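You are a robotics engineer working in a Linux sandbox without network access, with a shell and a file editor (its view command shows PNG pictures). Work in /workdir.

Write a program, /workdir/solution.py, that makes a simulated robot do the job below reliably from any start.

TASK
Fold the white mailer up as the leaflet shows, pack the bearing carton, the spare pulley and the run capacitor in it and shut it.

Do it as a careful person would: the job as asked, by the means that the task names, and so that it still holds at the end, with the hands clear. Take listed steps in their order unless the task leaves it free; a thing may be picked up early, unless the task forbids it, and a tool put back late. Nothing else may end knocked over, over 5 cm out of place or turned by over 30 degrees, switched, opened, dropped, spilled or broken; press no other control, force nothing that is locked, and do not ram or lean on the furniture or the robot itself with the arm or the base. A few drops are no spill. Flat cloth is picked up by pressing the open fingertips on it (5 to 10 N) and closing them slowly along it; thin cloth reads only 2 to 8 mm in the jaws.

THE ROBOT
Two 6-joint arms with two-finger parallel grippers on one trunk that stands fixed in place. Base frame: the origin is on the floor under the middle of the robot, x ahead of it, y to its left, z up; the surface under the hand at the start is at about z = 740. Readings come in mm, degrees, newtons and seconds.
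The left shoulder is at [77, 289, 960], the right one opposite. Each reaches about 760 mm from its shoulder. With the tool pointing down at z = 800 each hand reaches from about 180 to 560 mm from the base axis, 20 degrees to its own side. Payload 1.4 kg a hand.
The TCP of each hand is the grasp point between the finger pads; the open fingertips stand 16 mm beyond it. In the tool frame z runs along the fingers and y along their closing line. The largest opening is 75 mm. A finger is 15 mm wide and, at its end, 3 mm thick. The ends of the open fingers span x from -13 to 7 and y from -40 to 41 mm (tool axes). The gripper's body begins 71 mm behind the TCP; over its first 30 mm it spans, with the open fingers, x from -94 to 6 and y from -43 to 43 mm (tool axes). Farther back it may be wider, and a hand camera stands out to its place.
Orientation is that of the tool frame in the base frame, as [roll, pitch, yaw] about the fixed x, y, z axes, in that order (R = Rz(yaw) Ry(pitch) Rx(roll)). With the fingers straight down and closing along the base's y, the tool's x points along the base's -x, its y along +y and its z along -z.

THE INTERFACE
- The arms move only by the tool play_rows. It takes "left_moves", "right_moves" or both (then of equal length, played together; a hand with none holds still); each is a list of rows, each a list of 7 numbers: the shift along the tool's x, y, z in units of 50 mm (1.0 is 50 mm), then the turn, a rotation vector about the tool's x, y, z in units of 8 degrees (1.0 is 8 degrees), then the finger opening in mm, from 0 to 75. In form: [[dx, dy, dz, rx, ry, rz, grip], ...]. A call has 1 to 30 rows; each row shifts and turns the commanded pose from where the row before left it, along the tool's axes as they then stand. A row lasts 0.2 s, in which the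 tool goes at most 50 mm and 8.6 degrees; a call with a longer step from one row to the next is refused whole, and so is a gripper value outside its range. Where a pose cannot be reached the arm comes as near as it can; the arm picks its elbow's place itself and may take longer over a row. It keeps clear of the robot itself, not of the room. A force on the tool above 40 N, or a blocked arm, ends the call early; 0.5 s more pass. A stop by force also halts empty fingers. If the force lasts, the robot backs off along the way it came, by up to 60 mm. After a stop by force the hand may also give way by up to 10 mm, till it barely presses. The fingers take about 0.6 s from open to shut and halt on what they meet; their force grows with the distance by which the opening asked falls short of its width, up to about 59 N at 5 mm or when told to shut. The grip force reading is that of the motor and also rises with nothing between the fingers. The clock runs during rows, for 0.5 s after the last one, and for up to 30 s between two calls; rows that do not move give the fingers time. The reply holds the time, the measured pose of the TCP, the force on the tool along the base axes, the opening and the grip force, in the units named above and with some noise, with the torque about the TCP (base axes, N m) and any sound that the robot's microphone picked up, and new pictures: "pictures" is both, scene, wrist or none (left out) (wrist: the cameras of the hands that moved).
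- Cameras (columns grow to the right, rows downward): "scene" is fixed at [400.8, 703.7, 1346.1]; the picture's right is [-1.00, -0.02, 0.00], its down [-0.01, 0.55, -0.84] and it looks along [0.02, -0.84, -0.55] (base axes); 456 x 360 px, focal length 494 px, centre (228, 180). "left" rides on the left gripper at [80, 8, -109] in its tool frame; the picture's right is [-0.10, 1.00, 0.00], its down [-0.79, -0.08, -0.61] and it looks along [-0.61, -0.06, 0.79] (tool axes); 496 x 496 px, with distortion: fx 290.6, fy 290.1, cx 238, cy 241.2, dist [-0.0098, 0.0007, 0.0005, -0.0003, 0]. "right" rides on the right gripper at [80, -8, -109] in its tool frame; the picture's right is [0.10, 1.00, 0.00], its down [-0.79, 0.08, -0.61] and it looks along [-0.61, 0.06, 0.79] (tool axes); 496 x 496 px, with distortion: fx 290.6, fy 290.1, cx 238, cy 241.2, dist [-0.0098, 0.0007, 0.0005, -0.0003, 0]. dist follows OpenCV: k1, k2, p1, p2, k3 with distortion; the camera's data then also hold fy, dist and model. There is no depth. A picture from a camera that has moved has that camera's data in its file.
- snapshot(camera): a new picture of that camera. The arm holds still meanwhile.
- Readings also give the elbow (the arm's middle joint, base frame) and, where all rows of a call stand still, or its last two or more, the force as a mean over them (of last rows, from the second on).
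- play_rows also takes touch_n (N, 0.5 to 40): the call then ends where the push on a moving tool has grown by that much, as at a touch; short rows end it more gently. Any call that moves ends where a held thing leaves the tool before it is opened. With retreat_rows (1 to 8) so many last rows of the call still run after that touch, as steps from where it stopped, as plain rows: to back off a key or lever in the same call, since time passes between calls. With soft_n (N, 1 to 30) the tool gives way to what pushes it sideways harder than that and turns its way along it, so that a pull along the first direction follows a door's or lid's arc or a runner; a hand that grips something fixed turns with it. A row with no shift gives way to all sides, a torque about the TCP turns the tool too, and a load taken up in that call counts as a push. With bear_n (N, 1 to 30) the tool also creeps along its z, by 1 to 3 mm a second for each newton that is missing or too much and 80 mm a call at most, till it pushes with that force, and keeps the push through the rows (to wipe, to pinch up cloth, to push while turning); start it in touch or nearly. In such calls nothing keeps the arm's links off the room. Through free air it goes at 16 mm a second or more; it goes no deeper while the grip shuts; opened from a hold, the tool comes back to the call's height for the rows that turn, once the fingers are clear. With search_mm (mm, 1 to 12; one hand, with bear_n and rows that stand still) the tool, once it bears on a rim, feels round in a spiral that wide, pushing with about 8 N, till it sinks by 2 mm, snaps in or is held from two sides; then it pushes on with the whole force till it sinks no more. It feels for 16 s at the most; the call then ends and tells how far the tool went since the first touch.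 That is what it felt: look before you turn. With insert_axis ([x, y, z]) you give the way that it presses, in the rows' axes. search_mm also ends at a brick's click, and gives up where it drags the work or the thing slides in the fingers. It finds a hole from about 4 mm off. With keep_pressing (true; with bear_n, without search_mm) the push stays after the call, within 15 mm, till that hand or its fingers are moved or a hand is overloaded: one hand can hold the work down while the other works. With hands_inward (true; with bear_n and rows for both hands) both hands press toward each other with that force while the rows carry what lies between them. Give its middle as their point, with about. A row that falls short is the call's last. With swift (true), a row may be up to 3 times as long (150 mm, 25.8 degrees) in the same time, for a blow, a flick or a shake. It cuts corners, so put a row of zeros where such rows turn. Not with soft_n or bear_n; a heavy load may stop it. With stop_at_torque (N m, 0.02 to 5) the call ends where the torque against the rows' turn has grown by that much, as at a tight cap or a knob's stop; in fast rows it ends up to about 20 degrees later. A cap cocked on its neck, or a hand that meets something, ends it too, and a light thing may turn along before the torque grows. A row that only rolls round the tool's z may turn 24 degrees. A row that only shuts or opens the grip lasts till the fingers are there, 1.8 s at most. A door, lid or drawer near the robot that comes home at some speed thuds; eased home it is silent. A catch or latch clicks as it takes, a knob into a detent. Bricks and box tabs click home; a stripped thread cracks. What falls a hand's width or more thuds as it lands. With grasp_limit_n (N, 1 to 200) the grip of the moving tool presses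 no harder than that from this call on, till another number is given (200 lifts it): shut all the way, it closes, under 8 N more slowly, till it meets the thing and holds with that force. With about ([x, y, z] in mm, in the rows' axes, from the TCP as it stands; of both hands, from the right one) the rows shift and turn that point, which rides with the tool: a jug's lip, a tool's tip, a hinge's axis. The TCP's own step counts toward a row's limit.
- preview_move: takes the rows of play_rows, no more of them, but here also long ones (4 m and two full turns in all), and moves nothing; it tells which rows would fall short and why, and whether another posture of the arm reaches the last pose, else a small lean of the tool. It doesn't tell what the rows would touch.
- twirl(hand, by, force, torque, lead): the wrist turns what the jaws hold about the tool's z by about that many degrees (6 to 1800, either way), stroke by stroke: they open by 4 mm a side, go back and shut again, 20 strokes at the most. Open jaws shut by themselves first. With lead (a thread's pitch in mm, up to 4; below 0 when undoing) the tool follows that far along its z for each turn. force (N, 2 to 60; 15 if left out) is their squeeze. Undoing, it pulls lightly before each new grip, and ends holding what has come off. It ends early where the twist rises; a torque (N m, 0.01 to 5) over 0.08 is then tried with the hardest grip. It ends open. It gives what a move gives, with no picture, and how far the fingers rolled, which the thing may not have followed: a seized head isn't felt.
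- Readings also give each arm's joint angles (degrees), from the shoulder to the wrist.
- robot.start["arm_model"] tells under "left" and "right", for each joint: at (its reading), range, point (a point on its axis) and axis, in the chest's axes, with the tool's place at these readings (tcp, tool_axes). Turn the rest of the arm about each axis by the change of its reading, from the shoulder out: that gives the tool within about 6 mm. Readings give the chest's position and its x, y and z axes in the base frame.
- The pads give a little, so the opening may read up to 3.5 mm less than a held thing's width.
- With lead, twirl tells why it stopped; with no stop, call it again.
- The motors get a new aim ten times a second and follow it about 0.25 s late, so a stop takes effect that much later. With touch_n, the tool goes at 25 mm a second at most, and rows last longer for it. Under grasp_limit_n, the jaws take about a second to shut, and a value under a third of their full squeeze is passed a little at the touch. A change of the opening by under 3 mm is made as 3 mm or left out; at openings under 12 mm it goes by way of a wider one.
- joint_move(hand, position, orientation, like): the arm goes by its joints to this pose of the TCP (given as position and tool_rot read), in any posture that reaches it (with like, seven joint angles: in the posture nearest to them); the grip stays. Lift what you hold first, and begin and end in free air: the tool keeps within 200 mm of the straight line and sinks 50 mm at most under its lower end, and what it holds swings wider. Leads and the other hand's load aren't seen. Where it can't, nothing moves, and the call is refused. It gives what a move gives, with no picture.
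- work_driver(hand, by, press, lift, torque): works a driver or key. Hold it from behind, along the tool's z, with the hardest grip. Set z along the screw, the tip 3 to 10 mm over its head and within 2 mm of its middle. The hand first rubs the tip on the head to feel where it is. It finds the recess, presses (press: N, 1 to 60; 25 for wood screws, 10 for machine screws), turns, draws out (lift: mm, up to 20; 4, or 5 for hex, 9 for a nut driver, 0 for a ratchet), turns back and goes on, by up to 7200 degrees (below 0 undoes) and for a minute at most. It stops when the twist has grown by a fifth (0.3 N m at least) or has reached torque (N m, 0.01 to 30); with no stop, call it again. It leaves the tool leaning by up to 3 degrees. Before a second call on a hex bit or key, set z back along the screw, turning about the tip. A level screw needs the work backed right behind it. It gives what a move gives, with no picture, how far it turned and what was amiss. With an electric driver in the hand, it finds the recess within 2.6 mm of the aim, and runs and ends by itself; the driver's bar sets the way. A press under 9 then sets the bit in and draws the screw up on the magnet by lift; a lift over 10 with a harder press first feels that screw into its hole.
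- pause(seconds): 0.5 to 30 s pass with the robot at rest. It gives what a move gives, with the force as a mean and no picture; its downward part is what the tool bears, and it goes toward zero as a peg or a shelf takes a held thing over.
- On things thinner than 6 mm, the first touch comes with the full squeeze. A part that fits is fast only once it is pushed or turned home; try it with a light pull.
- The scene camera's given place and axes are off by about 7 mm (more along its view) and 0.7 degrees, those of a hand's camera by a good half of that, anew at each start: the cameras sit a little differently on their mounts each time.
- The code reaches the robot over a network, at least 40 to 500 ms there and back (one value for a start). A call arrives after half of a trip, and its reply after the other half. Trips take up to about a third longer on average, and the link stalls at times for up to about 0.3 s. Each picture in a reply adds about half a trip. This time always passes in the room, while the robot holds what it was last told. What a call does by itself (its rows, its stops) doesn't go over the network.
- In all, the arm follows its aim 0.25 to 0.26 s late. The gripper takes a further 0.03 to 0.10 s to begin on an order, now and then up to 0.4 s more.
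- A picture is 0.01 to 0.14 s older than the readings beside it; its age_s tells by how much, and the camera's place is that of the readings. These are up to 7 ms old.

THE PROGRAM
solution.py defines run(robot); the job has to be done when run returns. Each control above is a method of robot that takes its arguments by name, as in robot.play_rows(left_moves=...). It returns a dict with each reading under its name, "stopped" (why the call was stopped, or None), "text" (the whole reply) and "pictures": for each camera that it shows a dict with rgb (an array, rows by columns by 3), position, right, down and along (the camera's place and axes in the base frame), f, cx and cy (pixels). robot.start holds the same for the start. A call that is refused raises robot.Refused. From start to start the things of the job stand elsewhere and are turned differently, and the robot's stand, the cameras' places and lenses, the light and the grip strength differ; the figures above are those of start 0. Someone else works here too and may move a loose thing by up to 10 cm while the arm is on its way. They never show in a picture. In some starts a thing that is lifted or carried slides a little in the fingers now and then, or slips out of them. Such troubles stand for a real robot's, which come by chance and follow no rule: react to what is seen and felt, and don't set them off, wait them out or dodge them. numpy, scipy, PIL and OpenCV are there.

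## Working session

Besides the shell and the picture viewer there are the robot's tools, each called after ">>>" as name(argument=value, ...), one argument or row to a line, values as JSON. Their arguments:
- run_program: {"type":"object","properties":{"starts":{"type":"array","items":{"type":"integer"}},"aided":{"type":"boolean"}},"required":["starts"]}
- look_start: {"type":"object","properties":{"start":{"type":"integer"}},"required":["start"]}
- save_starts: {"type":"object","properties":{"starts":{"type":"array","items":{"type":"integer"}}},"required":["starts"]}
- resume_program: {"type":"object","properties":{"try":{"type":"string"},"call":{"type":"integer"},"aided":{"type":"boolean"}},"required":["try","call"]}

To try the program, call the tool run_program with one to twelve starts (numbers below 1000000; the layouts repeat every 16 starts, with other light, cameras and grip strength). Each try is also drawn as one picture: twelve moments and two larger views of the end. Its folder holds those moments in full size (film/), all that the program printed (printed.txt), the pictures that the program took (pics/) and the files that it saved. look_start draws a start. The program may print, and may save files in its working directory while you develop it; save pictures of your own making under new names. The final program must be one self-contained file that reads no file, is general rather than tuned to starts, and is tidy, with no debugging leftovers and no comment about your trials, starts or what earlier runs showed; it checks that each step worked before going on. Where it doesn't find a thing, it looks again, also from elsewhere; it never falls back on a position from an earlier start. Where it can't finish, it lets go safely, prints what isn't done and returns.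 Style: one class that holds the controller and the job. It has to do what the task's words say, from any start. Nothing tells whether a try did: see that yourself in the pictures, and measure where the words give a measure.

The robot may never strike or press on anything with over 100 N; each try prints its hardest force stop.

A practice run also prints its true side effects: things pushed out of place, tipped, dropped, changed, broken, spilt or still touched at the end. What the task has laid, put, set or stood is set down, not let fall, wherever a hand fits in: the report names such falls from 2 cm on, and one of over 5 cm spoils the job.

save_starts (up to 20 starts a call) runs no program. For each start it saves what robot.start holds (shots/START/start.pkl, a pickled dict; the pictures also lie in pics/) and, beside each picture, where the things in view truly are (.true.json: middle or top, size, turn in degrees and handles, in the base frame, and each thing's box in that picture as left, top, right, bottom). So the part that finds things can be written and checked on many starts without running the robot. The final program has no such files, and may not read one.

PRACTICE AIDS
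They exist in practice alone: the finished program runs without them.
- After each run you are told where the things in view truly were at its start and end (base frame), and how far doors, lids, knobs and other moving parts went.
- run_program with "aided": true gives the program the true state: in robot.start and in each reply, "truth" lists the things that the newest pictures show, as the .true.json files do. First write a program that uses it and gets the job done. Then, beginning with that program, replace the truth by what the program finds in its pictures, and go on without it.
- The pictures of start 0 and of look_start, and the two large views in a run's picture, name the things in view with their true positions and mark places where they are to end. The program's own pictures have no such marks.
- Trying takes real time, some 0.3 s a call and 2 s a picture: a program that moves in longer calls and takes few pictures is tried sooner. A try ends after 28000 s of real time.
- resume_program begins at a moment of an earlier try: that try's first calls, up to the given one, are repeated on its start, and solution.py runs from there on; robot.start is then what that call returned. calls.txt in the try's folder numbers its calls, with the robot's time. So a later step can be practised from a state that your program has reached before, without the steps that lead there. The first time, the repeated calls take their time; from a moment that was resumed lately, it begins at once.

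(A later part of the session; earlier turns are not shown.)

```bash
cd /workdir && cmp solution.py solution_v12.py && echo same && python -m py_compile solution.py && echo compiled && wc -l solution.py && grep -nE "open\(|pickle|np\.load|imwrite|truth|\.save" solution.py | head; ls runs/085_start107 runs/085_start110 runs/085_start112
```

```text
same
compiled
2282 solution.py
runs/085_start107:
calls.txt
film
film.png
pics
printed.txt
solution.py

runs/085_start110:
calls.txt
film
film.png
pics
printed.txt
solution.py

runs/085_start112:
calls.txt
film
film.png
pics
printed.txt
solution.py
```

View /workdir/runs/085_start107/film.png

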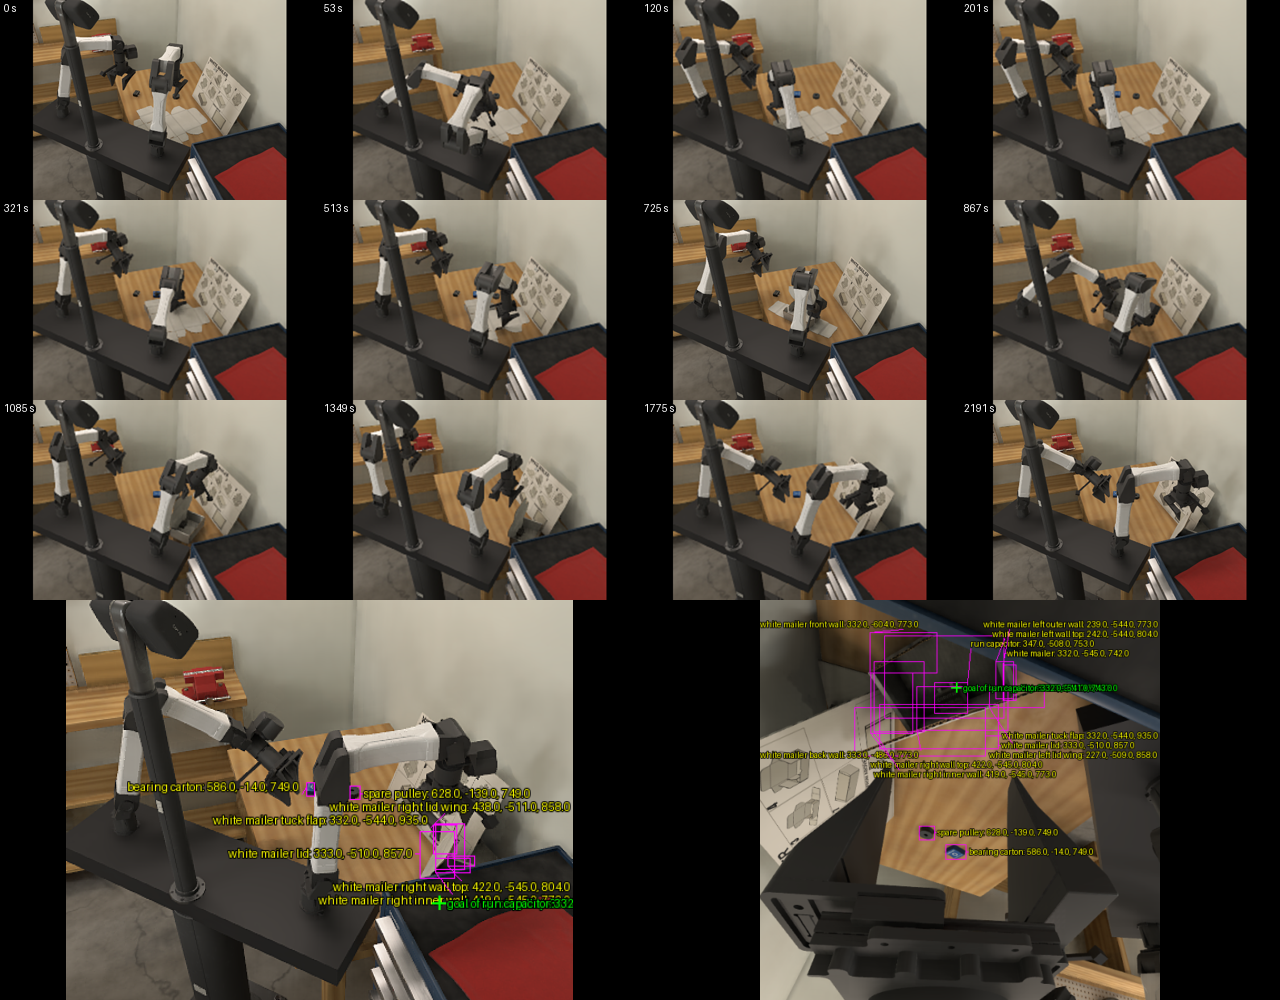

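View /workdir/runs/085_start110/film.png

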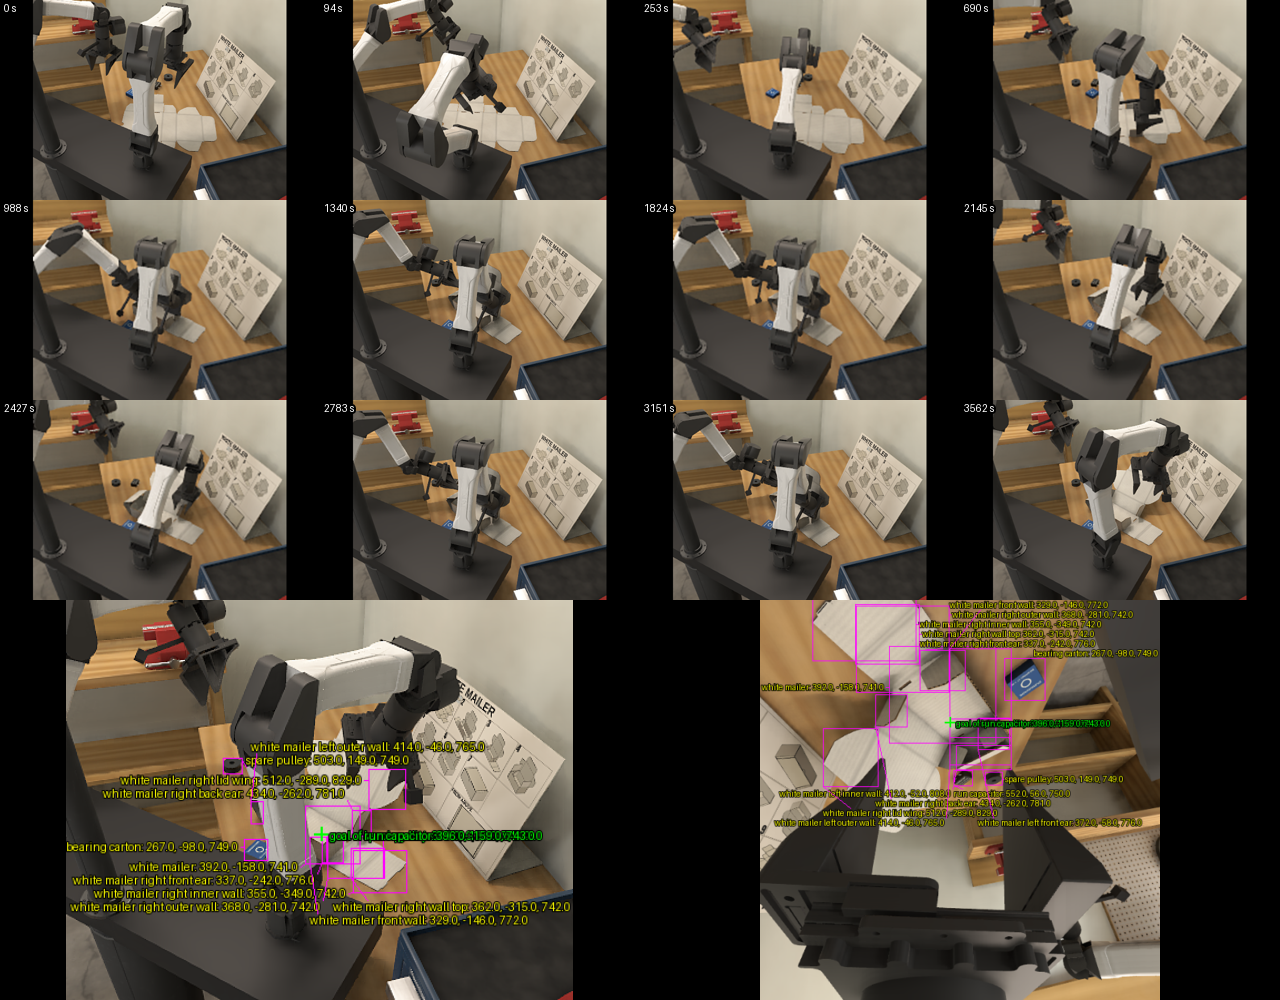

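View /workdir/runs/085_start112/film.png

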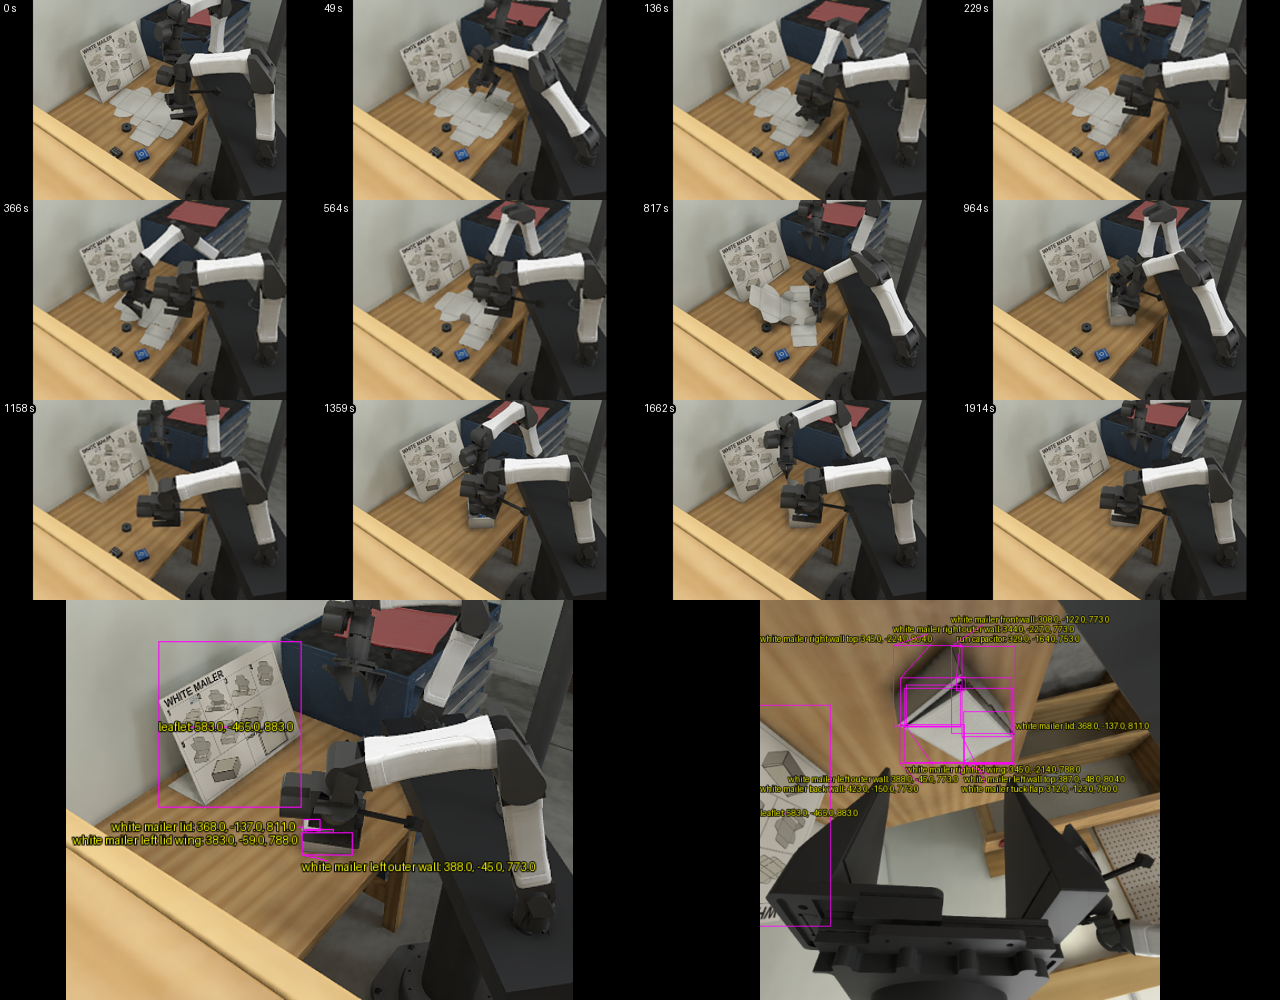

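```bash
cd /workdir && for s in 107 110 112; do echo "== $s"; tail -n 25 runs/085_start$s/printed.txt | cut -c1-220; done
```

```text
== 107
Trying again to pack the parts: the mailer is not recognised.
Trying again to pack the parts: the mailer is not recognised.
Trying again to pack the parts: the mailer is not recognised.
Trying again to pack the parts: the mailer is not recognised.
Trying again to pack the parts: the mailer is not recognised.
Trying again to pack the parts: the mailer is not recognised.
Trying again to pack the parts: the mailer is not recognised.
Trying again to pack the parts: the mailer is not recognised.
Trying again to pack the parts: the mailer is not recognised.
Trying again to pack the parts: the mailer is not recognised.
Trying again to pack the parts: the mailer is not recognised.
Trying again to pack the parts: the mailer is not recognised.
Trying again to pack the parts: the mailer is not recognised.
Trying again to pack the parts: the mailer is not recognised.
Trying again to pack the parts: the mailer is not recognised.
Trying again to pack the parts: the mailer is not recognised.
Trying again to pack the parts: the mailer is not recognised.
Trying again to pack the parts: the mailer is not recognised.
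Trying again to pack the parts: the mailer is not recognised.
Trying again to pack the parts: the mailer is not recognised.
Trying again to pack the parts: the mailer is not recognised.
Trying again to pack the parts: the mailer is not recognised.
Trying again to pack the parts: the mailer is not recognised.
Not done: could not pack the parts: the mailer is not recognised.  Packed so far: run capacitor; the mailer is not shut.
== 110
Trying again to raise the front wall: the front wall was not caught.
Trying again to make the first side wall: the tabs of the left wall do not catch.
Trying again to make the first side wall: the tabs of the left wall do not catch.
Trying again to make the first side wall: the tabs of the left wall do not catch.
Trying again to make the first side wall: the tabs of the left wall do not catch.
Trying again to make the first side wall: the tabs of the left wall do not catch.
Trying again to make the first side wall: the tabs of the left wall do not catch.
Trying again to make the first side wall: the tabs of the left wall do not catch.
Trying again to make the first side wall: the tabs of the left wall do not catch.
Trying again to make the first side wall: the tabs of the left wall do not catch.
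Not done: could not make the first side wall: the tabs of the left wall do not catch.  Packed so far: nothing; the mailer is not shut.
== 112
Trying again to shut the lid: the bearing carton was not caught.
The mailer is folded, packed and shut.
```

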